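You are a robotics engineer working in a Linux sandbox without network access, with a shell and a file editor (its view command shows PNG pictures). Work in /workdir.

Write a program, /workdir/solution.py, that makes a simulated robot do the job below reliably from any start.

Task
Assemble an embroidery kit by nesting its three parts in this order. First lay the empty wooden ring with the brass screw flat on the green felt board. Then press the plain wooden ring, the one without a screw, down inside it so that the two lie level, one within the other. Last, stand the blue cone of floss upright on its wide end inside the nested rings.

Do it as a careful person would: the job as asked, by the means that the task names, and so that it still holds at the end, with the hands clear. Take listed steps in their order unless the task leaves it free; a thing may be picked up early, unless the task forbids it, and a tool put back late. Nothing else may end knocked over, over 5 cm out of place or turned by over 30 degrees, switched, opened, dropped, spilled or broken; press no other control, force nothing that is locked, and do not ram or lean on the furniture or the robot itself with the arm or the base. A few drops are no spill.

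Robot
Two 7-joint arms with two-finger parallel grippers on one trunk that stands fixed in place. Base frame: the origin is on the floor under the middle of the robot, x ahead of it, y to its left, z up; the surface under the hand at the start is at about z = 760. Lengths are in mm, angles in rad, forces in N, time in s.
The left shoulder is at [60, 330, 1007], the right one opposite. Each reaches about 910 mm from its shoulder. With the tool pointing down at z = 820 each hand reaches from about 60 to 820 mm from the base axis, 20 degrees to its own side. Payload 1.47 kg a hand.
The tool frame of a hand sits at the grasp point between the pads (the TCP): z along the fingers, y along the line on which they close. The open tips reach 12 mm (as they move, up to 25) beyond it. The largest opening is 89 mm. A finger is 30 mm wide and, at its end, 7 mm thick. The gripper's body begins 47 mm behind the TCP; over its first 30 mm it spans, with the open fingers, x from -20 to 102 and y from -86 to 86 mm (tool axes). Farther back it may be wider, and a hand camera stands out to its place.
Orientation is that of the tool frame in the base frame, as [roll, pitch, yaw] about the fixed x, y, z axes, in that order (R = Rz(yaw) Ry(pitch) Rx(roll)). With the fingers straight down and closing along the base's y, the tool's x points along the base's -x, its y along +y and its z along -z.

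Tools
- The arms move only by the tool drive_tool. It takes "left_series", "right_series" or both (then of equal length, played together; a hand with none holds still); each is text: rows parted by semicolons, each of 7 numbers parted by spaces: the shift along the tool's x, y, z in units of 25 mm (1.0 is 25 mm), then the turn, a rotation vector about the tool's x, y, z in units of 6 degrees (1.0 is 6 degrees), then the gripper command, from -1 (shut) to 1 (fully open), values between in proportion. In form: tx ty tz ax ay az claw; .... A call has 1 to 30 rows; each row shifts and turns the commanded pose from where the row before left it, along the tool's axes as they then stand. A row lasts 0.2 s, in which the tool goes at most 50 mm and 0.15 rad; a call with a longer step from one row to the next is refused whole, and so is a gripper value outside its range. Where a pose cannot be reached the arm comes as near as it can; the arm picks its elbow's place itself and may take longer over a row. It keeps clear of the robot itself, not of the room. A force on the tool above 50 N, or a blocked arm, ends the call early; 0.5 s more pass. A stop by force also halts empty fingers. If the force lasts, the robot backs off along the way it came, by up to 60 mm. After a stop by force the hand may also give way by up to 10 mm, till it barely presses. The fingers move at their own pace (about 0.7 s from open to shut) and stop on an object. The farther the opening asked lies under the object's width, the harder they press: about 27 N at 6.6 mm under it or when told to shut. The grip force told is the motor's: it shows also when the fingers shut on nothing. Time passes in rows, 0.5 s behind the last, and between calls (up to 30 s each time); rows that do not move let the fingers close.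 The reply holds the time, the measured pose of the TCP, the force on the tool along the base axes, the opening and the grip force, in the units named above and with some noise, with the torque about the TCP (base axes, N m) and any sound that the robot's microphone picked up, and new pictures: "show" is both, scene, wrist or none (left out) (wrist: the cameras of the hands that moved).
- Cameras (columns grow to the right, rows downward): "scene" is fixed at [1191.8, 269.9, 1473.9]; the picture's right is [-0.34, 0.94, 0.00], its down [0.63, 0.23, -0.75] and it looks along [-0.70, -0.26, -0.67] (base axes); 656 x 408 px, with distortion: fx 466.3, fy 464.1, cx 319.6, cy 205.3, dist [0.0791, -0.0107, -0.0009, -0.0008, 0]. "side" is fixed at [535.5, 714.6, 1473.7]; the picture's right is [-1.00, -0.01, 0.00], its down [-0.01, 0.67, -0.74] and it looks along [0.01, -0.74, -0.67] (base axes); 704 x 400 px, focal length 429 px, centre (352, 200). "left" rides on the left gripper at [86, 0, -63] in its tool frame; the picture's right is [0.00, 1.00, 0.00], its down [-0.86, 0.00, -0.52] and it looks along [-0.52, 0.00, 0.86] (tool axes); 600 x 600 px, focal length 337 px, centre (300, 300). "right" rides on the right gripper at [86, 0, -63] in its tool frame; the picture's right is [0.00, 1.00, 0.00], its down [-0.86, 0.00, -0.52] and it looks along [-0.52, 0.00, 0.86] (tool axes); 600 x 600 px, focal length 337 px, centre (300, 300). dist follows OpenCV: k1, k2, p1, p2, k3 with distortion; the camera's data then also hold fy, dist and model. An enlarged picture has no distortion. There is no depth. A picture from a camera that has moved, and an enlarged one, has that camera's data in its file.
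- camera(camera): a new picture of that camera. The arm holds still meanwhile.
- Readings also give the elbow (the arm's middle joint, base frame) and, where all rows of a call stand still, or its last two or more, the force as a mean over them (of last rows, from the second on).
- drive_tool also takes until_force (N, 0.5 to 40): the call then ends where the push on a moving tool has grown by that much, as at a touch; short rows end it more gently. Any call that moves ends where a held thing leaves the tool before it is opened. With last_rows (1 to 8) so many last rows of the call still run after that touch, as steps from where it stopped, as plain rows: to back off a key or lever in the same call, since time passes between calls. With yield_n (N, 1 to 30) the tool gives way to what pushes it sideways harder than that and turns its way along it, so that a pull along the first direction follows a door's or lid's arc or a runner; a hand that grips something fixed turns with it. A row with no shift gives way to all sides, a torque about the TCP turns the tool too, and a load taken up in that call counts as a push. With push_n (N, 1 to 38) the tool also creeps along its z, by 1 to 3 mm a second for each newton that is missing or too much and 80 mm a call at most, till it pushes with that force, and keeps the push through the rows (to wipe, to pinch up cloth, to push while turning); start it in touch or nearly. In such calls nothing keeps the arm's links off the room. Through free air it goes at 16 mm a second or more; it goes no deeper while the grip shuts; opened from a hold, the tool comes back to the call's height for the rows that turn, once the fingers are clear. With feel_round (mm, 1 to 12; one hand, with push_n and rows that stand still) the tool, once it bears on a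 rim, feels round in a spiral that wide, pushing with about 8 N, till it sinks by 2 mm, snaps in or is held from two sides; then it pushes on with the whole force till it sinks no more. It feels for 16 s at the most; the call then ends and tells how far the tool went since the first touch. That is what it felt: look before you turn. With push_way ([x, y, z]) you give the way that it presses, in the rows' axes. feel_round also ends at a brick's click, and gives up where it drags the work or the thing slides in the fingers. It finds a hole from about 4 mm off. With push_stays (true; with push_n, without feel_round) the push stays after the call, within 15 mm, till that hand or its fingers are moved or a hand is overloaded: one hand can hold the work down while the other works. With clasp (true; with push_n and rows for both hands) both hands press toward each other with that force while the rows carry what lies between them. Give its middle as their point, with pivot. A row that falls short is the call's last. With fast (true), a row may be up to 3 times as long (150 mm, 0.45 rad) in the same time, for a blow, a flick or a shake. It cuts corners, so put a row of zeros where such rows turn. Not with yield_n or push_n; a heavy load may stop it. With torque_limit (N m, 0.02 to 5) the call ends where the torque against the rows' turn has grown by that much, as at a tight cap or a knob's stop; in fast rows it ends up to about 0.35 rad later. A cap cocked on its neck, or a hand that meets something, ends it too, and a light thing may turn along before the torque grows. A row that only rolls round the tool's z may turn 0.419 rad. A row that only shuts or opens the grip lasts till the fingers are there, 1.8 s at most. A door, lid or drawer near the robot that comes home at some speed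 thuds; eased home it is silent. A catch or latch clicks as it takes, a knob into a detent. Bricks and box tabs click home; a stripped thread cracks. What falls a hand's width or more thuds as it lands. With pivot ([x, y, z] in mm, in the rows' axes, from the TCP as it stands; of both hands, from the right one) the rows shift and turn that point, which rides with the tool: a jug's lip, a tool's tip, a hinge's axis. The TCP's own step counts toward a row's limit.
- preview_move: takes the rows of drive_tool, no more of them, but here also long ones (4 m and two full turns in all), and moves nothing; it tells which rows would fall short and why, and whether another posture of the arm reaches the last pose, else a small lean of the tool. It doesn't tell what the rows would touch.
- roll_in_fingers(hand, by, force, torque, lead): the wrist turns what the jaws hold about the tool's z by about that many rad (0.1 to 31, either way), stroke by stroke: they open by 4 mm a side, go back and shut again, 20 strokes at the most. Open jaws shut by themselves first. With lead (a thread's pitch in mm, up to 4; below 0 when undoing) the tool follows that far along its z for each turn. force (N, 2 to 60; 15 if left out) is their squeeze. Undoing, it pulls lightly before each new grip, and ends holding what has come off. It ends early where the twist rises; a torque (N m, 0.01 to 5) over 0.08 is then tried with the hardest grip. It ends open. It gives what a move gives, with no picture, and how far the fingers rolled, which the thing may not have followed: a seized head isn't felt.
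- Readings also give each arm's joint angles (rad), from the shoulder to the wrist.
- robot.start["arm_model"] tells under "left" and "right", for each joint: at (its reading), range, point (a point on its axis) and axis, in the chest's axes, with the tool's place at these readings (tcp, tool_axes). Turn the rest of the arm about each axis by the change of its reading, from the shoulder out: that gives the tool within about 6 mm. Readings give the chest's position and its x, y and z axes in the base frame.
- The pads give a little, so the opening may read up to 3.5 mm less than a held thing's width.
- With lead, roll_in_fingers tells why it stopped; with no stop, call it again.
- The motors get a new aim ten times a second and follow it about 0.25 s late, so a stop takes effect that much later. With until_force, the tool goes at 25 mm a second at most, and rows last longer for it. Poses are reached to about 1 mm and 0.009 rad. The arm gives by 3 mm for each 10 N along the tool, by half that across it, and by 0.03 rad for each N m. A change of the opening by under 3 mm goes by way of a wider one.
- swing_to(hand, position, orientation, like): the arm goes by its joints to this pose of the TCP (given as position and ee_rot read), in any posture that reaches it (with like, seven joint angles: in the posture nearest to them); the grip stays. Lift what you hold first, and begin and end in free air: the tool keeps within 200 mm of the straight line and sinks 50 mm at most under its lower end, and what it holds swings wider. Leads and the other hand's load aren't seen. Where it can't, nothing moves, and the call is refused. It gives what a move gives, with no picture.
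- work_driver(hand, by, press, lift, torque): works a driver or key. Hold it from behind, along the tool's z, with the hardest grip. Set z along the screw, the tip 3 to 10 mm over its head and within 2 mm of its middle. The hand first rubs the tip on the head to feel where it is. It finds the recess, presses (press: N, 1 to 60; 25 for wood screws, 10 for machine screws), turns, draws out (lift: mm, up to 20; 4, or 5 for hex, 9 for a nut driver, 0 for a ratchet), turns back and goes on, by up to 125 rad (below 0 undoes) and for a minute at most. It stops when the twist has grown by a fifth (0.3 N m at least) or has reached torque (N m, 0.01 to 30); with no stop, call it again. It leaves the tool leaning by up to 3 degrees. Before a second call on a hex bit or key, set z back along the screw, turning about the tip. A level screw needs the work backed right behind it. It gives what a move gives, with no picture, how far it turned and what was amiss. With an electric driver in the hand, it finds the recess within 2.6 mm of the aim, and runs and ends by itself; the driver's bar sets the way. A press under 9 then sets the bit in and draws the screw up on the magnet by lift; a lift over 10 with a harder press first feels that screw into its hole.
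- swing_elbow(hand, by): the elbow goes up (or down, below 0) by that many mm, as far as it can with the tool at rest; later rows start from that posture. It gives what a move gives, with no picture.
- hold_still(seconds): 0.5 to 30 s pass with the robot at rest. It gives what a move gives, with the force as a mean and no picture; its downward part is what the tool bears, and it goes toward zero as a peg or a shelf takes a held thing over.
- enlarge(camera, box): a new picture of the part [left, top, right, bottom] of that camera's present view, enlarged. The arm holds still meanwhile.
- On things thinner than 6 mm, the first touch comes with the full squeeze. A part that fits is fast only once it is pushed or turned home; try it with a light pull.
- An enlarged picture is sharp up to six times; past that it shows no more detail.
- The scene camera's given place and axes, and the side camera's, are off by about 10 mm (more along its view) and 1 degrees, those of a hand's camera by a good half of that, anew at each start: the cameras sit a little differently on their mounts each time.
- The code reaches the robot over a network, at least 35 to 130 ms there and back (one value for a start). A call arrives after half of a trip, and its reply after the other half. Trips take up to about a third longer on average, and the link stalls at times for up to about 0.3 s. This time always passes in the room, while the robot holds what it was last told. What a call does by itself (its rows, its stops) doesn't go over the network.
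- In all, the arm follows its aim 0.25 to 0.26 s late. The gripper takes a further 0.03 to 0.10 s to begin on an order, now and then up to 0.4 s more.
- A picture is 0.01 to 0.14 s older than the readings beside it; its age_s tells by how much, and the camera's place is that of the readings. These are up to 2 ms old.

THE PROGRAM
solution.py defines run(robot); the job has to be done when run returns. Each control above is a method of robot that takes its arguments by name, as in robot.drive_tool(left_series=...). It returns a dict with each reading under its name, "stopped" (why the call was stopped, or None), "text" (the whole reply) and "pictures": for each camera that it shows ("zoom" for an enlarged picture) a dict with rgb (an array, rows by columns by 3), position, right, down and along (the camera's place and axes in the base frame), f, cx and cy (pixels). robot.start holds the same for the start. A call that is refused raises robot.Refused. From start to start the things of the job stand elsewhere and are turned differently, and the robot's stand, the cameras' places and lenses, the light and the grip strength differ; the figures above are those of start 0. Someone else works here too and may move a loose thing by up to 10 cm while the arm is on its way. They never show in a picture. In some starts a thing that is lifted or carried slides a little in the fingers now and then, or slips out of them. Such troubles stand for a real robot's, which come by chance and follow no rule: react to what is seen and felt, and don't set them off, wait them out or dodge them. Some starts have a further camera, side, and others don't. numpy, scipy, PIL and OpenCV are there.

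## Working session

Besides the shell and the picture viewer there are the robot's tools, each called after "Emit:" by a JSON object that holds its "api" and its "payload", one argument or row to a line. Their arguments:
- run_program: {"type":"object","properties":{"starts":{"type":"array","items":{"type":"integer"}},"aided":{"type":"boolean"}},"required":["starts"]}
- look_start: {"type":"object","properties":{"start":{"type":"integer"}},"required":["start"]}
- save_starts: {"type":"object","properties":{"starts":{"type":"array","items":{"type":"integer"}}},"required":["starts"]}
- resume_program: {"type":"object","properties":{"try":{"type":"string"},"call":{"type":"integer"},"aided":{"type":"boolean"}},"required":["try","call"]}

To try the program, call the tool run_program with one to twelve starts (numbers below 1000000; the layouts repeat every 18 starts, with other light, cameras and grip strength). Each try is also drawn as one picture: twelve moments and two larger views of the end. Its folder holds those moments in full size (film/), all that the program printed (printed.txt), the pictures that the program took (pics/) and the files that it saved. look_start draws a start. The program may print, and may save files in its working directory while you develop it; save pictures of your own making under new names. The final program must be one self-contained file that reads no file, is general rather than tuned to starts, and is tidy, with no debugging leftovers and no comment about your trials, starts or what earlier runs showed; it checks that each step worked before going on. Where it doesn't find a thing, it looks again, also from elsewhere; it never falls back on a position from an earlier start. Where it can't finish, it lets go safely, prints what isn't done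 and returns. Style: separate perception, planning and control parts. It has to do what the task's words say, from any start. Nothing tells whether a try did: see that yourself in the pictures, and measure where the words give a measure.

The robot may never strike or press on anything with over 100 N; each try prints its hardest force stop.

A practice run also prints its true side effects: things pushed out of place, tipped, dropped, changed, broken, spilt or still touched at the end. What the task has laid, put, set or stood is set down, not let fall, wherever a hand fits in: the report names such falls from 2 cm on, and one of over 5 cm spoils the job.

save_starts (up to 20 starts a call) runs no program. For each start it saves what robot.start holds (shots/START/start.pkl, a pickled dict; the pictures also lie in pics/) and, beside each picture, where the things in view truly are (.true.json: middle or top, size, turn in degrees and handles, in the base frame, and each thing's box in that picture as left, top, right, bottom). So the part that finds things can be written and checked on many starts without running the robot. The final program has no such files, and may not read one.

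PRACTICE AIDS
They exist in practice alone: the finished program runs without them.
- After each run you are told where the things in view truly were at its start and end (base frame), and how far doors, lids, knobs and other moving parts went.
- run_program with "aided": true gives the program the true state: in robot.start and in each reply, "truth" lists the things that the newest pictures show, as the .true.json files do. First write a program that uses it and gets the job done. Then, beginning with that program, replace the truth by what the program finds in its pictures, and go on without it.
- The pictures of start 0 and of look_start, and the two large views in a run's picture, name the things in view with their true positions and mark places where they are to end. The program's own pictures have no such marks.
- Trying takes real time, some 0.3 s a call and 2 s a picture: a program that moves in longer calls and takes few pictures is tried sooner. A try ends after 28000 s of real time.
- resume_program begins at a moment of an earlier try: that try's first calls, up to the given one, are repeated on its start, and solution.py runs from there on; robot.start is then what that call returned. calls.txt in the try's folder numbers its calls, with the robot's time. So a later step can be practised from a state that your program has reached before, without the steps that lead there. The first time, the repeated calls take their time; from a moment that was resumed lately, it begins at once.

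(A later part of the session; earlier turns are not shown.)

Emit:
{"api": "run_program", "payload": {
  "starts": [1],
  "aided": true
}}

```text
start 1: the program ran to its end; ended at 126 s after 85 calls; force stops 0; side effects: none; picture: runs/005_start1/film.png
truly, at the start (base frame, mm): outer hoop ring middle [538.0, 441.0, 765.0], turned 51.0 degrees; felt bead board middle [464.0, -28.0, 764.0], turned -20.0 degrees; inner hoop ring middle [448.0, -283.0, 765.0], turned 31.0 degrees; outer ring top [520.0, 411.0, 760.0], turned 51.0 degrees; floss cone middle [726.0, 358.0, 808.0], turned -149.0 degrees; outer ring screw middle [466.0, 463.0, 765.0], turned to 0.0 degrees (shut 0.0, open 2880.0); outer ring half middle [493.0, 377.0, 765.0], turned to 0.0 degrees (shut 0.0, open 3.0); linen cloth middle [786.0, 184.0, 764.0]; tiger embroidery hoop middle [814.0, 152.0, 767.0], turned -90.0 degrees
truly, at the end (base frame, mm): outer hoop ring middle [499.0, -33.0, 773.0], turned -9.0 degrees; felt bead board middle [464.0, -28.0, 764.0], turned -20.0 degrees; inner hoop ring middle [464.0, -32.0, 773.0], turned 31.0 degrees; outer ring top [464.0, -32.0, 768.0], turned -9.0 degrees; floss cone middle [464.0, -32.0, 816.0], turned 165.0 degrees; outer ring half middle [421.0, -25.0, 773.0], turned to 0.0 degrees (shut 0.0, open 3.0); outer ring screw middle [482.0, 41.0, 773.0], turned to 0.1 degrees (shut 0.0, open 2880.0); floss cone middle [715.0, -420.0, 824.0], turned -90.0 degrees; winder chuck middle [715.0, -530.0, 806.0], turned to 0.0 degrees (shut 0.0, open 360.0); winder crank middle [684.0, -630.0, 823.0], turned to 0.0 degrees (shut 0.0, open 360.0); practice hoop middle [740.0, -248.0, 765.0], turned -70.0 degrees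; linen cloth middle [786.0, 184.0, 764.0]
truly, parts that move: outer ring screw turns from 0 (shut) to 2880 (open) degrees: 0 at the start, 0 to 0.1 on the way, 0.1 at the end; outer ring half turns from 0 (shut) to 3 (open) degrees: 0 at the start, 0 to 0 on the way, 0 at the end; winder crank turns from 0 (shut) to 360 (open) degrees: 0 at the start, 0 to 0 on the way, 0 at the end; hoop thumb screw turns from -360 (shut) to 360 (open) degrees: -0 at the start, -0 to -0 on the way, -0 at the end; winder chuck turns from 0 (shut) to 360 (open) degrees: 0 at the start, 0 to 0 on the way, 0 at the end
.1 0.5 0.8]  q7 -2.649 []
l t=105.4 at [679.5 326.1 942.3] err [0.17 0.03 0.24] [-0.27 -0.12 -0.11] gap 88.6 F [ 0.7 -0.3  0.6]  q7 -2.065 []
  snap cone [('outer', [464.0, -32.0, 768.0], None), ('outer', [499.0, -33.0, 773.0], 0), ('inner', [464.0, -32.0, 773.0], 0), ('floss', [726.0, 358.0, 808.0], 0)]
l t=107.4 at [700.4 340.7 887.9] err [-0.47 -0.11 -0.13] [-0.27 -0.12 -0.11] gap 88.6 F [-0.7 -0.4  0.4]  q7 -2.011 []
  snap cone [('outer', [464.0, -32.0, 768.0], None), ('outer', [499.0, -33.0, 773.0], 0), ('inner', [464.0, -32.0, 773.0], 0), ('floss', [726.0, 358.0, 808.0], 0)]
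l t=109.7 at [726.8 357.4 825.3] err [ 0.8 -0.6  0.3] [-0.27 -0.12 -0.11] gap 88.6 F [-0.2  0.9 -0.4]  q7 -1.953 []
  snap cone_in [('outer', [464.0, -32.0, 768.0], None), ('outer', [499.0, -33.0, 773.0], 0), ('inner', [464.0, -32.0, 773.0], 0), ('floss', [726.0, 358.0, 808.0], 0)]
l grip -1 gap 40.8 28.3 [726.6 357.7 825.2] [ 0.7 -0.4  0.3]
  snap cone_grip [('outer', [464.0, -32.0, 768.0], None), ('outer', [499.0, -33.0, 773.0], 0), ('inner', [464.0, -32.0, 773.0], 0), ('floss', [727.0, 357.0, 808.0], 0)]
l t=113.8 at [726.  357.7 864.3] err [ 0.  -0.3 -0.7] [-0.22 -0.01 -0.11] gap 40.5 F [-0.9  0.2 -0.9]  q7 -2.012 []
  snap cone_held [('outer', [464.0, -32.0, 768.0], None), ('outer', [499.0, -33.0, 773.0], 0), ('inner', [464.0, -32.0, 773.0], 0), ('floss', [726.0, 357.0, 847.0], 0)]
l t=119.2 at [463.3 -31.9 865.6] err [-0.7  0.1  0.6] [-0.19 -0.02 -0.01] gap 40.5 F [ 1.2 -0.1 -1.6]  q7 -1.859 []
  snap cone_over [('outer', [464.0, -32.0, 768.0], None), ('outer', [499.0, -33.0, 773.0], 0), ('inner', [464.0, -32.0, 773.0], 0), ('floss', [463.0, -32.0, 848.0], 0)]
l t=121.1 at [463.2 -33.3 841. ] err [-0.8 -1.3  1. ] [-0.19 -0.02 -0.01] gap 40.5 F [-1.   0.1  0. ]  q7 -1.758 []
l t=122.8 at [464.3 -31.7 833.3] err [0.51 0.65 0.04] [-0.19 -0.02 -0.01] gap 40.5 F [-0.1  0.6 -0.5] stopped in row 5 (left hand): the force on the tool changed by as much as was asked; the c q7 -1.731 []
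l grip 1 gap 88.4 0.0 [464.4 -31.6 833.3] [-0.4  0.7  0.1]
  snap cone_rel [('outer', [464.0, -32.0, 768.0], None), ('outer', [499.0, -33.0, 773.0], 0), ('inner', [464.0, -32.0, 773.0], 0), ('floss', [464.0, -32.0, 816.0], 0)]
l t=126.1 at [420.2 -22.4 923.9] err [-1.21  0.98  0.58] [-0.29  0.   -0.06] gap 88.4 F [0.  0.6 0.2]  q7 -2.122 []
  snap end [('outer', [464.0, -32.0, 768.0], None), ('outer', [499.0, -33.0, 773.0], 0), ('inner', [464.0, -32.0, 773.0], 0), ('floss', [464.0, -32.0, 816.0], 0)]
```

```bash
cd /workdir/runs/005_start1; sed -n '9,66p' printed.txt | cut -c1-175 | sed -e 's/stopped in row.*/STOP/' -e "s/('floss.*//" -e 's/\[\]//'; python3 -c "
import pickle
from PIL import Image
L=pickle.load(open('log.pkl','rb'))
print([(i,l['tag']) for i,l in enumerate(L)])
tags=['held_outer_board','held_inner','hover','hover_low','inserted','nested','cone_in','cone_held','end']
im=Image.new('RGB',(1800,1800))
for j,t in enumerate(tags):
    im.paste(Image.fromarray([l for l in L if l['tag']==t][0]['pic']['rgb']),((j%3)*600,(j//3)*600))
im.resize((1500,1500)).save('/tmp/a.png')"
```

```text
  snap outer [('outer', [520.0, 411.0, 760.0], None), ('outer', [538.0, 441.0, 765.0], 0), ('inner', [448.0, -283.0, 765.0], 0), 
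l t=23.2 at [462.4 444.4 810.1] err [ 1.29 -0.6   0.1 ] [ 0.15 -0.19 -0.21] gap 26.8 F [-0.5 -0.7  0.5]  q7 -2.337 
  snap pre [('outer', [520.0, 411.0, 760.0], None), ('outer', [538.0, 441.0, 765.0], 0), ('inner', [448.0, -283.0, 765.0], 0), 
l t=24.3 at [461.  444.5 789.3] err [-0.11 -0.5  -0.7 ] [ 0.1   0.18 -0.09] gap 26.8 F [0.2 0.2 0.3]  q7 -2.293 
l t=25.8 at [460.2 445.3 785.3] err [-0.87  0.48  0.  ] [ 0.1   0.18 -0.09] gap 26.8 F [ 0.5  0.2 -0.5] STOP
l t=26.6 at [460.5 445.1 786.7] err [-0.61  0.1  -0.6 ] [ 0.1   0.18 -0.09] gap 26.8 F [-0.2  0.4  0.5]  q7 -2.293 
l grip -1 gap 15.4 27.9 [460.8 445.  786.7] [ 0.7 -0.3 -0.5]
  snap grip [('outer', [522.0, 409.0, 760.0], None), ('outer', [541.0, 439.0, 765.0], 0), ('inner', [448.0, -283.0, 765.0], 0), 
l t=29.8 at [460.8 444.7 825.9] err [-0.31 -0.3   0.6 ] [ 0.1   0.18 -0.09] gap 15.4 F [-0.5  0.2 -0.1]  q7 -2.342 
  snap held_outer [('outer', [523.0, 408.0, 799.0], None), ('outer', [541.0, 438.0, 804.0], 0), ('inner', [448.0, -283.0, 765.0], 0), 
l t=34.6 at [465.1  39.6 823.8] err [ 1.1 -0.4 -1.5] [0.21 0.11 0.09] gap 15.4 F [ 0.3 -0.4 -0.4]  q7 -2.278 
  snap held_outer_board [('outer', [464.0, -32.0, 797.0], None), ('outer', [500.0, -33.0, 802.0], 0), ('inner', [448.0, -283.0, 765.0], 0), 
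l t=36.4 at [463.9  40.5 801.4] err [-0.1  0.5  1.1] [0.21 0.11 0.09] gap 15.4 F [-0.3 -0.6 -0.4]  q7 -2.246 
l t=38.0 at [464.1  39.7 794.8] err [ 0.13 -0.45  0.01] [0.21 0.11 0.09] gap 15.4 F [-0.2  0.3  0.5] STOP
l grip -0.5 gap 21.8 0.1 [464.1  39.7 794.8] [-1.7 -0.6  0.2]
  snap rel [('outer', [464.0, -32.0, 768.0], None), ('outer', [499.0, -32.0, 773.0], 0), ('inner', [448.0, -283.0, 765.0], 0), 
l t=40.7 at [463.5  39.6 859.6] err [-0.5 -0.4 -0.4] [0.09 0.   0.09] gap 21.8 F [0.5 0.8 0. ]  q7 -2.325 
l t=42.7 at [455.  -28.5 879.7] err [ 1.  -0.5 -0.3] [0.21 0.11 0.21] gap 88.6 F [-0.1 -1.8  0.5]  q7 -2.18 
  snap outer_on_board [('outer', [464.0, -32.0, 768.0], None), ('outer', [499.0, -32.0, 773.0], 0), ('inner', [448.0, -283.0, 765.0], 0), 
l t=46.6 at [ 419.5  380.6 1000. ] err [-0.5  0.6  0. ] [-0.23 -0.02 -0.14] gap 88.6 F [ 0.7 -0.5  0. ]  q7 -2.78 
r t=52.0 at [ 477.9 -276.4  880.3] err [ 0.77 -0.58  0.3 ] [ 0.34  0.2  -0.26] gap 88.8 F [-0.2 -0.4 -0.1]  q7 -0.122 
  snap inner [('outer', [464.0, -32.0, 768.0], None), ('outer', [499.0, -32.0, 773.0], 0), ('inner', [448.0, -283.0, 765.0], 0), 
r t=55.8 at [ 447.3 -283.   950.7] err [-0.7  0.   0.7] [ 0.28 -0.27 -0.26] gap 88.8 F [-0.8 -0.7  0.4]  q7 -1.421 
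  snap inner [('outer', [464.0, -32.0, 768.0], None), ('outer', [499.0, -32.0, 773.0], 0), ('inner', [448.0, -283.0, 765.0], 0), 
r t=57.9 at [ 451.4 -273.6  850.3] err [ 0.17 -0.06  0.3 ] [ 0.12  0.18 -0.15] gap 88.8 F [ 0.9 -0.3 -0.8]  q7 -1.105 
  snap inner [('outer', [464.0, -32.0, 768.0], None), ('outer', [499.0, -32.0, 773.0], 0), ('inner', [448.0, -283.0, 765.0], 0), 
r t=61.4 at [ 434.5 -268.9  900.4] err [ 0.43 -0.25  0.4 ] [ 0.35 -0.19 -0.03] gap 88.8 F [0.6 0.6 0.1]  q7 -2.178 
  snap inner [('outer', [464.0, -32.0, 768.0], None), ('outer', [499.0, -32.0, 773.0], 0), ('inner', [448.0, -283.0, 765.0], 0), 
r t=63.9 at [ 402.9 -327.   810.3] err [-0.91  0.19  0.3 ] [ 0.06  0.19 -0.41] gap 26.2 F [ 0.9 -0.5 -0.5]  q7 -2.323 
  snap pre [('outer', [464.0, -32.0, 768.0], None), ('outer', [499.0, -32.0, 773.0], 0), ('inner', [448.0, -283.0, 765.0], 0), 
r t=64.9 at [ 403.8 -327.6  789.7] err [-0.01 -0.41 -0.3 ] [ 0.06  0.19 -0.41] gap 26.5 F [ 0.4  0.1 -0.7]  q7 -2.335 
r t=66.5 at [ 403.5 -327.1  785.2] err [-0.3   0.23  0.  ] [ 0.06  0.19 -0.41] gap 26.5 F [-1.   0.7 -0.2] STOP
r t=67.2 at [ 404.4 -326.4  790.7] err [0.59 0.79 0.  ] [ 0.06  0.19 -0.41] gap 26.3 F [-0.5  0.2  0.3]  q7 -2.332 
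r grip -1 gap 6.2 26.9 [ 404.4 -326.4  790.6] [0.  0.4 0.4]
  snap grip [('outer', [464.0, -32.0, 768.0], None), ('outer', [499.0, -32.0, 773.0], 0), ('inner', [448.0, -283.0, 765.0], 0), 
r t=70.5 at [ 403.9 -327.2  830.2] err [ 0.09 -0.01  0.  ] [ 0.06  0.19 -0.41] gap 6.2 F [-0.5  0.6  0.2]  q7 -2.316 
  snap held_inner [('outer', [464.0, -32.0, 768.0], None), ('outer', [499.0, -32.0, 773.0], 0), ('inner', [448.0, -284.0, 805.0], 0), 
r t=74.3 at [421.3 -75.4 846.1] err [ 1.4 -0.2  0.9] [ 0.35 -0.11 -0.3 ] gap 6.2 F [ 0.  -0.3 -0.6]  q7 -1.723 
  snap hover [('outer', [464.0, -32.0, 768.0], None), ('outer', [499.0, -32.0, 773.0], 0), ('inner', [465.0, -32.0, 821.0], 0), 
r t=76.5 at [420.  -75.6 813.9] err [ 0.1 -0.4  0.7] [ 0.39 -0.07 -0.41] gap 6.2 F [-0.2  0.3  0.7]  q7 -1.703 
  snap hover_low [('outer', [464.0, -32.0, 768.0], None), ('outer', [499.0, -32.0, 773.0], 0), ('inner', [464.0, -32.0, 789.0], 0), 
r t=78.8 at [420.  -76.  802.9] err [ 0.08 -0.72 -0.01] [ 0.39 -0.07 -0.41] gap 6.2 F [-0.1 -0.3  0.7] STOP
  snap inserted [('outer', [464.0, -32.0, 768.0], None), ('outer', [499.0, -32.0, 773.0], 0), ('inner', [464.0, -33.0, 778.0], 0), 
r grip -0.7 gap 12.5 0.0 [420.1 -75.9 803.1] [ 0.5  0.5 -0.3]
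  snap released [('outer', [464.0, -32.0, 768.0], None), ('outer', [499.0, -33.0, 773.0], 0), ('inner', [464.0, -32.0, 773.0], 0), 
r t=81.0 at [420.  -76.1 830.4] err [ 0.1 -0.9  0.4] [ 0.35 -0.19 -0.3 ] gap 12.5 F [-1.  -0.1 -0.2]  q7 -1.714 
r t=82.8 at [454.8 -32.8 869.7] err [ 0.8 -0.8 -0.3] [ 0.23 -0.07 -0.41] gap 88.7 F [-0.2 -0.3 -0.1]  q7 -1.663 
  snap nested [('outer', [464.0, -32.0, 768.0], None), ('outer', [499.0, -33.0, 773.0], 0), ('inner', [464.0, -32.0, 773.0], 0), 
r t=84.7 at [528.7 -32.6 815.1] err [ 1.7 -0.6  0.1] [ 0.23 -0.07 -0.41] gap 0.1 F [-0.5  1.5  1.4]  q7 -1.71 
r t=87.4 at [526.3 -31.6 802.2] err [-1.    0.51  0.05] [ 0.23 -0.07 -0.3 ] gap 0.1 F [0.1 0.4 0.8] STOP
r t=90.2 at [432.2  23.8 814.2] err [ 0.01  1.42 -0.8 ] [ 0.15 -0.15 -0.3 ] gap 0.1 F [-0.1 -0.4  0. ]  q7 -1.499 
r t=92.6 at [432.2  22.  802.4] err [ 0.   -0.65  0.02] [ 0.23 -0.07 -0.41] gap 0.1 F [ 0.6 -0.2  1. ] STOP
r t=95.6 at [433.2 -88.2 813.5] err [ 0.09 -1.29 -1.5 ] [ 0.23 -0.07 -0.41] gap 0.1 F [-0.1  0.1 -0.3]  q7 -1.733 
r t=98.1 at [432.7 -86.6 802.4] err [-0.43  0.56  0.02] [ 0.23 -0.07 -0.41] gap 0.1 F [-0.5  0.3  0.6] STOP
r t=102.4 at [ 399.  -402.5  999. ] err [-1.  -2.5 -1. ] [ 0.23 -0.02 -0.55] gap 88.9 F [0.1 0.5 0.8]  q7 -2.649 
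l t=105.4 at [679.5 326.1 942.3] err [0.17 0.03 0.24] [-0.27 -0.12 -0.11] gap 88.6 F [ 0.7 -0.3  0.6]  q7 -2.065 
  snap cone [('outer', [464.0, -32.0, 768.0], None), ('outer', [499.0, -33.0, 773.0], 0), ('inner', [464.0, -32.0, 773.0], 0), 
l t=107.4 at [700.4 340.7 887.9] err [-0.47 -0.11 -0.13] [-0.27 -0.12 -0.11] gap 88.6 F [-0.7 -0.4  0.4]  q7 -2.011 
[(0, 'outer'), (1, 'outer'), (2, 'outer'), (3, 'outer'), (4, 'pre'), (5, 'grip'), (6, 'held_outer'), (7, 'held_outer_board'), (8, 'rel'), (9, 'outer_on_board'), (10, 'inner'), (11, 'inner'), (12, 'inner'), (13, 'inner'), (14, 'pre'), (15, 'grip'), (16, 'held_inner'), (17, 'hover'), (18, 'hover_low'), (19, 'inserted'), (20, 'released'), (21, 'nested'), (22, 'cone'), (23, 'cone'), (24, 'cone_in'), (25, 'cone_grip'), (26, 'cone_held'), (27, 'cone_over'), (28, 'cone_rel'), (29, 'end')]
```

View /tmp/a.png

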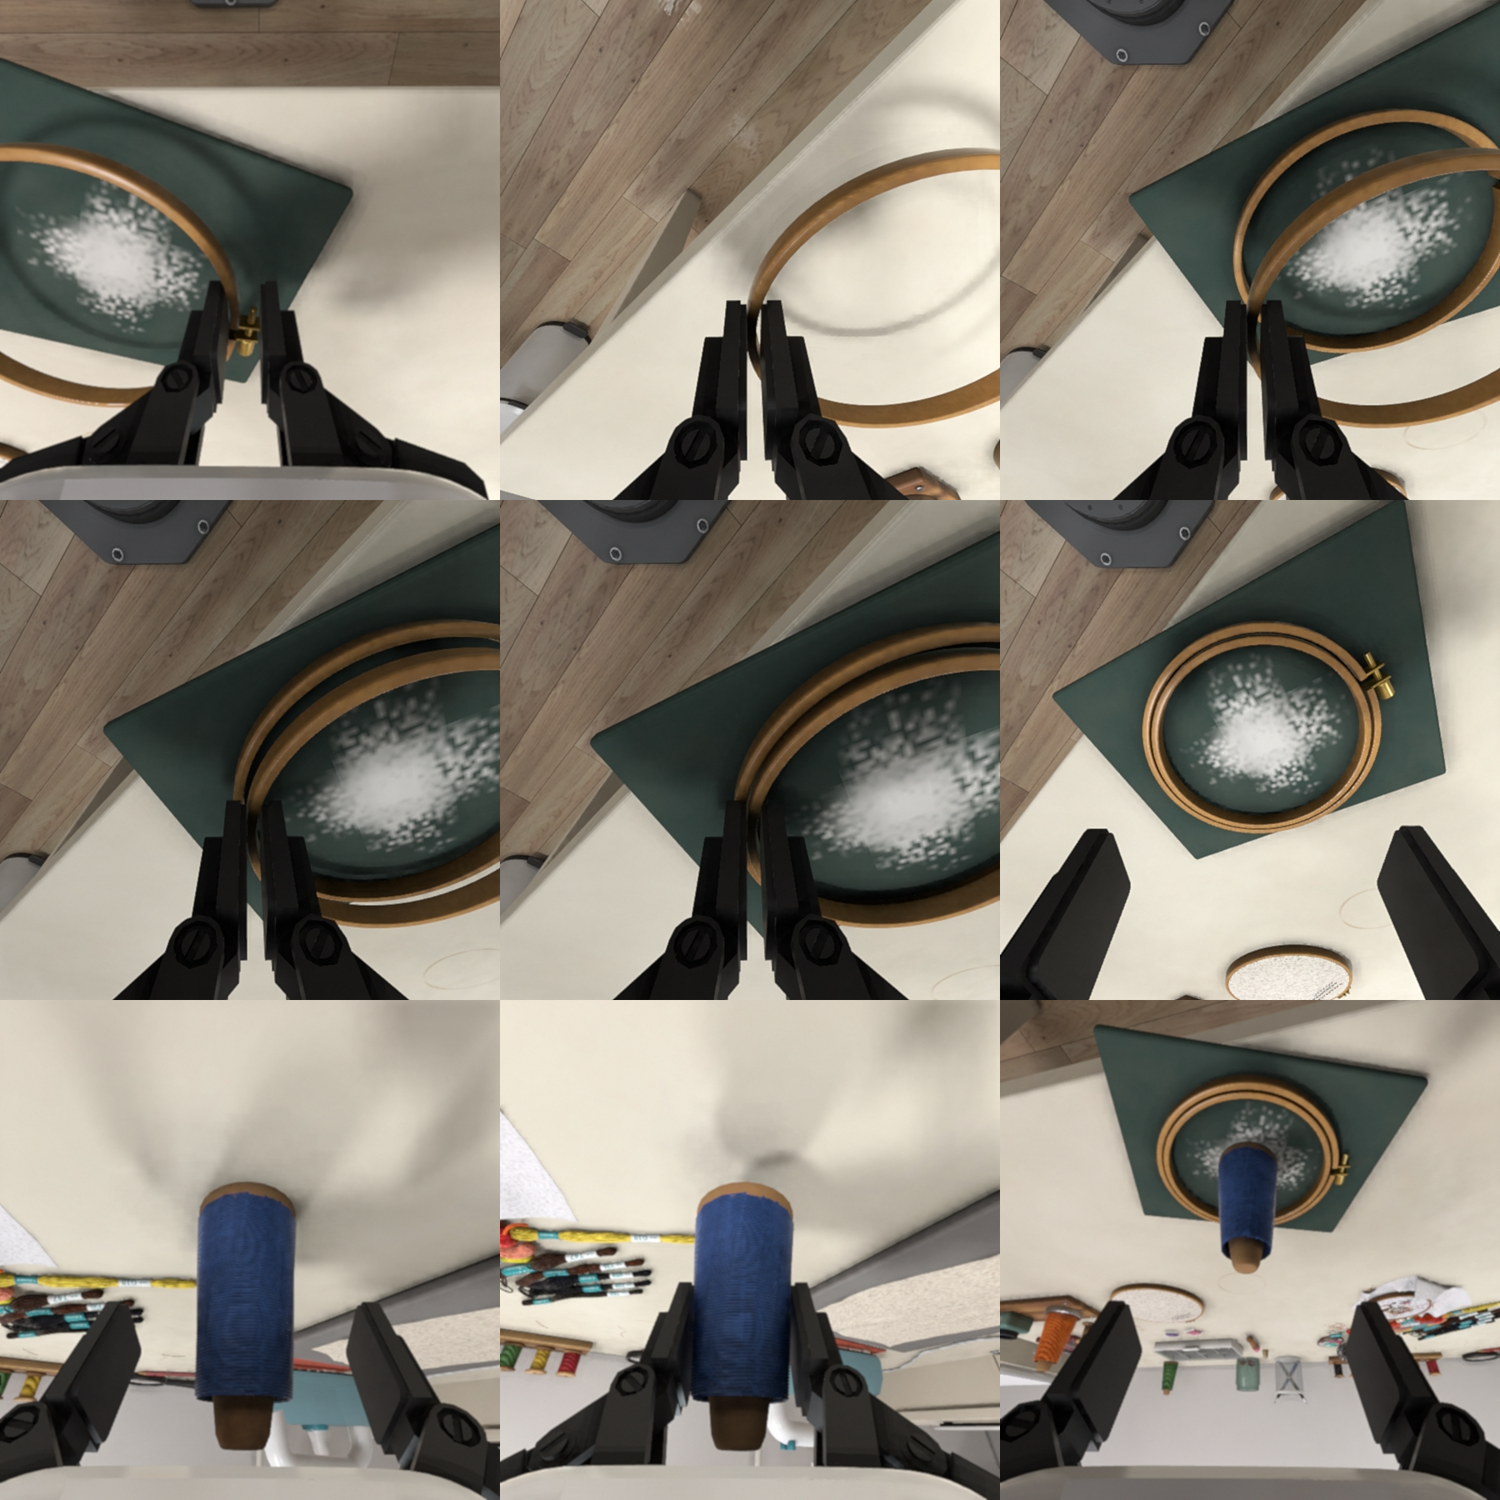

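```bash
cd /workdir; cat > dev/colstat.py <<'E'
import pickle,json,numpy as np,cv2
np.set_printoptions(precision=2,suppress=True,linewidth=200)
def proj(p,X):
    d=X-p['position']; z=d@p['along']
    return np.stack([p['f']*(d@p['right'])/z+p['cx'],p['f']*(d@p['down'])/z+p['cy']],-1)
def samp(p,X):
    uv=np.round(proj(p,np.array(X,float))).astype(int); ok=(uv>=0).all(1)&(uv<600).all(1)
    return p['rgb'][uv[ok,1],uv[ok,0]].astype(float)
for i in range(0,36):
    s=pickle.load(open(f'shots/{i}/start.pkl','rb'))
    out=[]
    for cam in ('left','right'):
        p=s['pictures'][cam]; T={t['name']:t for t in reversed(json.load(open(f'shots/{i}/pics/000_{cam}.true.json'))['things'])}
        g=np.mgrid[440:720:5,-500:500:5].reshape(2,-1).T; c=samp(p,np.c_[g,np.full(len(g),760)])
        c=c[c.sum(1)>np.percentile(c.sum(1),50)]; W=np.median(c,0)
        def f(c):
            c=c/W; l=np.log(c+0.02); return np.array([np.median(l[:,0]-l[:,1]),np.median(l[:,1]-l[:,2]),np.median(c.mean(1))])
        out.append(W.astype(int))
        if cam=='left':
            o=np.array(T['outer ring']['top']); g=np.mgrid[-85:85,-85:85].reshape(2,-1).T; c=samp(p,np.c_[g+o[:2],np.full(len(g),765)])
            k=(c/W)[:,0]/(c/W)[:,2]; c=c[k>np.percentile(k,93)]; out+=['wood',f(c)]
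            c=samp(p,np.array(T['floss cone']['centre'])+np.mgrid[-8:8,-8:8,-20:10].reshape(3,-1).T); out+=['cone',f(c)]
            g=np.mgrid[100:250:5,0:400:5].reshape(2,-1).T; c=samp(p,np.c_[g,np.full(len(g),760)]); out+=['floor',f(c)]
        else:
            o=np.array(T['felt bead board']['centre']); a=np.arange(0,6.28,.05); out+=['board',f(samp(p,o+62*np.c_[np.cos(a),np.sin(a),0*a]))]
    print(i,*out)
E
python3 dev/colstat.py 2>&1 | awk 'NR%2==1'
python3 -c "
import pickle,numpy as np,cv2
from PIL import Image
L=pickle.load(open('runs/005_start1/log.pkl','rb'))
ims=[]
for k,box in ((2,(150,150,350,350)),(17,(280,120,480,320)),(17,(380,340,580,540))):
    rgb=L[k]['pic']['rgb'][box[1]:box[3],box[0]:box[2]].astype(float)
    c=rgb/np.array([225,218,200]); l=np.log(c+.02)
    f=np.clip((l[...,0]-l[...,1]+0.2)*300,0,255); g=np.clip((l[...,1]-l[...,2]+0.2)*250,0,255)
    ims.append(np.hstack([rgb,np.dstack([f]*3),np.dstack([g]*3)]))
Image.fromarray(np.vstack(ims).astype(np.uint8)).resize((1200,1200),Image.NEAREST).save('/tmp/a.png')"
```

```text
numpy/_core/fromnumeric.py:3860: RuntimeWarning: Mean of empty slice.
numpy/_core/_methods.py:144: RuntimeWarning: invalid value encountered in scalar divide
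/workdir/dev/colstat.py:21: RuntimeWarning: divide by zero encountered in divide
0 [210 196 171] wood [0.23 0.36 0.41] cone [-0.35 -0.52  0.33] floor [nan nan nan] [184 173 150] board [-0.2   0.02  0.34]
2 [191 186 163] wood [0.25 0.38 0.41] cone [-0.36 -0.52  0.26] floor [nan nan nan] [235 224 196] board [-0.19  0.02  0.34]
4 [220 203 183] wood [0.23 0.33 0.47] cone [ 0.03 -0.02  0.25] floor [0.12 0.08 0.42] [200 188 171] board [-0.19  0.01  0.34]
6 [204 187 158] wood [0.27 0.45 0.27] cone [-0.33 -0.5   0.21] floor [nan nan nan] [201 186 157] board [-0.2   0.02  0.34]
8 [219 201 172] wood [0.23 0.33 0.53] cone [-0.34 -0.5   0.28] floor [nan nan nan] [199 183 154] board [-0.2   0.02  0.33]
10 [227 209 175] wood [0.24 0.37 0.53] cone [-0.31 -0.49  0.3 ] floor [nan nan nan] [239 219 181] board [-0.18  0.05  0.36]
12 [191 194 179] wood [0.26 0.42 0.3 ] cone [-0.35 -0.51  0.32] floor [nan nan nan] [193 185 164] board [-0.22  0.02  0.34]
14 [201 185 153] wood [0.24 0.36 0.49] cone [-0.35 -0.5   0.28] floor [nan nan nan] [207 188 156] board [-0.21  0.03  0.33]
16 [214 199 171] wood [0.25 0.4  0.37] cone [-0.37 -0.52  0.29] floor [nan nan nan] [210 193 163] board [-0.2   0.02  0.35]
18 [219 209 184] wood [0.22 0.3  0.47] cone [-0.32 -0.5   0.36] floor [0.1  0.09 0.37] [184 178 159] board [-0.21  0.02  0.35]
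20 [219 208 179] wood [0.23 0.36 0.32] cone [-0.32 -0.48  0.25] floor [nan nan nan] [192 182 158] board [-0.21  0.02  0.33]
22 [244 231 203] wood [0.22 0.33 0.42] cone [-0.33 -0.5   0.27] floor [nan nan nan] [194 178 157] board [-0.2   0.02  0.34]
24 [211 196 165] wood [0.28 0.53 0.26] cone [-0.36 -0.53  0.25] floor [0.09 0.06 0.43] [240 217 183] board [-0.19  0.02  0.34]
26 [225 210 187] wood [0.22 0.31 0.5 ] cone [-0.33 -0.51  0.28] floor [0.11 0.09 0.43] [233 216 192] board [-0.2   0.01  0.33]
28 [227 227 206] wood [0.22 0.34 0.45] cone [-0.34 -0.5   0.31] floor [nan nan nan] [197 193 176] board [-0.21  0.03  0.36]
30 [209 204 184] wood [0.27 0.41 0.33] cone [-0.35 -0.51  0.26] floor [nan nan nan] [253 231 204] board [-0.18  0.04  0.35]
32 [240 234 210] wood [0.22 0.33 0.48] cone [-0.35 -0.5   0.32] floor [nan nan nan] [212 201 178] board [-0.21  0.02  0.3 ]
34 [203 200 179] wood [0.24 0.38 0.4 ] cone [-0.38 -0.52  0.25] floor [nan nan nan] [202 203 185] board [-0.22  0.01  0.35]
```

View /tmp/a.png

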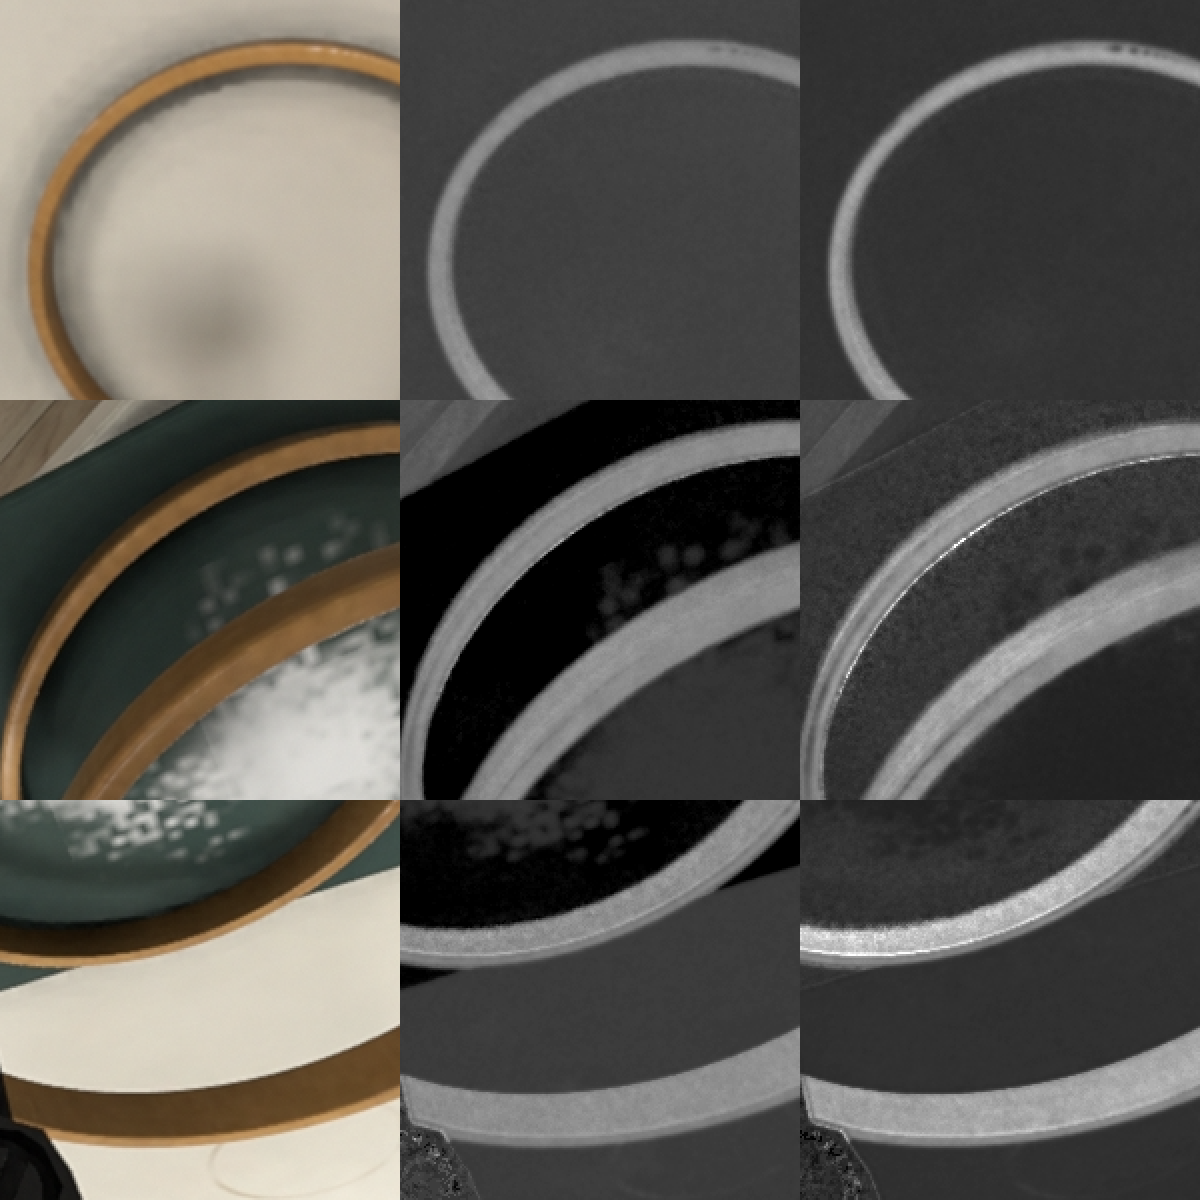

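```bash
cd /workdir; cat > dev/fit0.py <<'E'
import pickle,sys,numpy as np,cv2
from scipy.spatial.transform import Rotation as Rot
from scipy.optimize import least_squares
from scipy.ndimage import map_coordinates, uniform_filter1d
np.set_printoptions(precision=2,suppress=True,linewidth=200)
class V:
    def __init__(s,l,white):
        p=l['pic']; s.l=l; s.o=np.array(p['position']); s.A=Rot.from_matrix(np.array([p['right'],p['down'],p['along']])).as_matrix(); s.f=p['f']; s.c=np.array([p['cx'],p['cy']])-0.5
        s.col=p['rgb']/white; lg=np.log(s.col+.02); s.red=lg[...,0]-lg[...,1]; s.wood=np.clip((s.red-.08)/.12,0,1); s.u=s.col[...,0]-0.7*s.col[...,1]-0.3*s.col[...,2]
    def cam(s,m): return s.o+s.A.T@m[:3], Rot.from_rotvec(m[3:6]).as_matrix()@s.A
    def proj(s,X,m):
        o,A=s.cam(m); d=(X-o)@A.T; return d[:,:2]/d[:,2:]*s.f*(1+(m[6] if len(m)>6 else 0))+s.c
def frame(pose):
    n=np.array([pose[3],pose[4],1.]); n/=np.linalg.norm(n); e=np.cross([0,1,0],n); e/=np.linalg.norm(e); return np.c_[e,np.cross(n,e),n]
def sil(v,m,pose,dims,th,side):
    r,w,h,rho=dims; F=frame(pose); o=(v.cam(m)[0]-pose[:3])@F
    er=np.c_[np.cos(th),np.sin(th),0*th]; d=o-r*er; dr=(d*er).sum(1); dz=d[:,2]; k=np.hypot(dr,dz)
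    nr,nz=side*dz/k,-side*dr/k
    X=er*(r+(w-rho)*np.sign(nr)+rho*nr)[:,None]; X[:,2]=(h-rho)*np.sign(nz)+rho*nz
    return X@F.T+pose[:3], np.c_[-np.sin(th),np.cos(th),0*th]@F.T, (er*nr[:,None]+np.outer(nz,[0,0,1]))@F.T
def edges(v,m,pose,dims,L,mode):
    th=np.tile(np.arange(0,2*np.pi,np.pi/90),2); side=np.repeat([1,-1],180)
    X,T,N=sil(v,m,pose,dims,th,side); q=v.proj(X,m); t=v.proj(X+T*.1,m)-q; n=np.c_[t[:,1],-t[:,0]]/np.linalg.norm(t,axis=1)[:,None]
    n*=np.sign(((v.proj(X+N*.1,m)-q)*n).sum(1))[:,None]
    s=np.arange(-L-3,L+3.01,.25); P=q[:,None]+s[None,:,None]*n[:,None]
    ok=((P>1)&(P<598)).all((1,2))
    g=lambda im:map_coordinates(im,[P[...,1],P[...,0]],order=1,mode='nearest')
    w=uniform_filter1d(g(v.wood),9,axis=1); sc=w[:,6:-18]-w[:,18:-6]; k=sc.argmax(1); ok&=sc.max(1)>.6; k+=12
    i=np.arange(len(k))[:,None]; win=k[:,None]+np.arange(-8,9)
    if mode=='wood': u=g(v.wood)[i,win]
    elif mode=='u': u=g(v.u)[i,win]
    else:
        c=np.stack([g(v.col[...,j])[i,win] for j in range(3)],-1); u=(c*(c[:,:1]-c[:,-1:])).sum(-1)
    a=np.clip((u-u[:,-1:])/(u[:,:1]-u[:,-1:]+1e-9),0,1); off=s[k]-2+np.trapezoid(a,dx=.25,axis=1)
    return th[ok],side[ok],(q+off[:,None]*n)[ok],n[ok]
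def res(v,m,pose,dims,e):
    return ((v.proj(sil(v,m,pose,dims,e[0],e[1])[0],m)-e[2])*e[3]).sum(1)
def fit(v,m,pose,dims,mode,Ls=(25,25,12,6,3)):
    p0=pose.copy()
    for L in Ls:
        e=edges(v,m,pose,dims,L,mode)
        pose=least_squares(lambda p:np.r_[res(v,m,p,dims,e),(p-p0)/[20,20,10,.05,.05]],pose,loss='cauchy',f_scale=L/6).x
    return pose,e
if __name__=='__main__':
  L=pickle.load(open('runs/005_start1/log.pkl','rb'))
  for mode in ('wood','u','rgb'):
    for tag,name,dims in (('outer','outer ring',[68,2,5,.8]),('inner','inner hoop ring',[62.5,2,5,.8])):
        vs=[V(l,np.array([225,218,200.])) for l in L if l['tag']==tag]
        t=[t for t in vs[0].l['truth'] if t['name']==name][0]; c=np.r_[np.array(t.get('top',t.get('centre')))[:2],765,0,0]
        E=[fit(v,np.zeros(6),c,dims,mode)[1] for v in vs]
        def f(x,free): 
            d=x[9:13] if free else dims
            return np.concatenate([res(v,np.r_[x[:6],x[8]*(free>1)],np.r_[x[6:8],765,0,0],d,e) for v,e in zip(vs,E)]+[x[:6]/[6,6,6,.01,.01,.01],[x[8]],(x[9:]-dims)/[5,5,.01,5]])
        for free in (0,1,2):
            r=least_squares(f,np.r_[np.zeros(6),c[:2],0,dims],args=(free,),loss='cauchy',f_scale=.5,x_scale='jac')
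            print(mode,tag,free,'t',r.x[:3],'rot',np.degrees(r.x[3:6]),'c',r.x[6:8],c[:2],'f%',round(100*r.x[8],2),'dims',r.x[9:],'mad',np.median(abs(r.fun)).round(3))
E
python3 dev/fit0.py
```

```text
wood outer 0 t [ 3.4   2.9  -8.16] rot [-0.06  0.41  0.24] c [520.4  412.03] [520. 411.] f% 0.0 dims [68.   2.   5.   0.8] mad 0.414
wood outer 1 t [ 3.51  2.7  -7.36] rot [-0.01  0.45  0.18] c [520.42 412.06] [520. 411.] f% -0.0 dims [67.74  2.12  5.    2.07] mad 0.219
wood outer 2 t [ 3.59  1.71 -5.28] rot [0.21 0.46 0.17] c [520.39 412.02] [520. 411.] f% -1.4 dims [68.04  2.13  5.    2.11] mad 0.206
wood inner 0 t [-0.51 -1.7  13.3 ] rot [-0.32  0.04 -0.91] c [ 448.42 -282.89] [ 448. -283.] f% 0.0 dims [62.5  2.   5.   0.8] mad 0.531
wood inner 1 t [-0.66 -2.56 12.7 ] rot [-0.03 -0.07 -0.7 ] c [ 448.58 -283.11] [ 448. -283.] f% 0.0 dims [62.69  1.85  5.    1.69] mad 0.236
wood inner 2 t [-0.83 -1.94 11.34] rot [-0.18 -0.12 -0.65] c [ 448.59 -283.13] [ 448. -283.] f% 1.0 dims [62.49  1.83  5.    1.65] mad 0.212
u outer 0 t [ 3.68  3.03 -8.  ] rot [-0.1   0.48  0.11] c [520.36 411.96] [520. 411.] f% 0.0 dims [68.   2.   5.   0.8] mad 0.423
u outer 1 t [ 3.62  2.49 -7.79] rot [0.03 0.47 0.15] c [520.42 411.93] [520. 411.] f% 0.0 dims [67.91  1.99  5.    1.77] mad 0.198
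u outer 2 t [ 3.73  1.65 -5.99] rot [0.21 0.49 0.14] c [520.39 411.89] [520. 411.] f% -1.2 dims [68.17  1.99  5.    1.81] mad 0.189
u inner 0 t [-0.6  -1.52 13.31] rot [-0.32 -0.03 -0.71] c [ 448.5  -283.03] [ 448. -283.] f% 0.0 dims [62.5  2.   5.   0.8] mad 0.472
u inner 1 t [-0.44 -2.34 12.63] rot [-0.1  -0.01 -0.77] c [ 448.56 -283.09] [ 448. -283.] f% -0.0 dims [62.74  1.84  5.    1.34] mad 0.225
u inner 2 t [-0.51 -1.71 11.31] rot [-0.25 -0.03 -0.74] c [ 448.57 -283.11] [ 448. -283.] f% 0.98 dims [62.54  1.84  5.    1.32] mad 0.196
rgb outer 0 t [ 3.96  3.05 -8.11] rot [-0.06  0.55  0.02] c [520.35 411.84] [520. 411.] f% 0.0 dims [68.   2.   5.   0.8] mad 0.221
rgb outer 1 t [ 3.9   3.11 -7.35] rot [-0.08  0.55  0.02] c [520.39 411.87] [520. 411.] f% 0.0 dims [67.75  1.93  5.    1.13] mad 0.153
rgb outer 2 t [ 3.93  2.35 -5.95] rot [0.09 0.55 0.02] c [520.36 411.83] [520. 411.] f% -1.02 dims [68.    1.93  5.    1.14] mad 0.155
rgb inner 0 t [-0.68 -1.27 13.2 ] rot [-0.33 -0.08 -0.65] c [ 448.5  -283.12] [ 448. -283.] f% 0.0 dims [62.5  2.   5.   0.8] mad 0.251
rgb inner 1 t [-0.62 -1.73 12.97] rot [-0.21 -0.06 -0.7 ] c [ 448.5  -283.14] [ 448. -283.] f% -0.0 dims [62.59  1.81  5.    0.57] mad 0.245
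rgb inner 2 t [-0.59 -1.15 11.72] rot [-0.35 -0.06 -0.66] c [ 448.51 -283.16] [ 448. -283.] f% 0.99 dims [62.38  1.81  5.    0.58] mad 0.214
```

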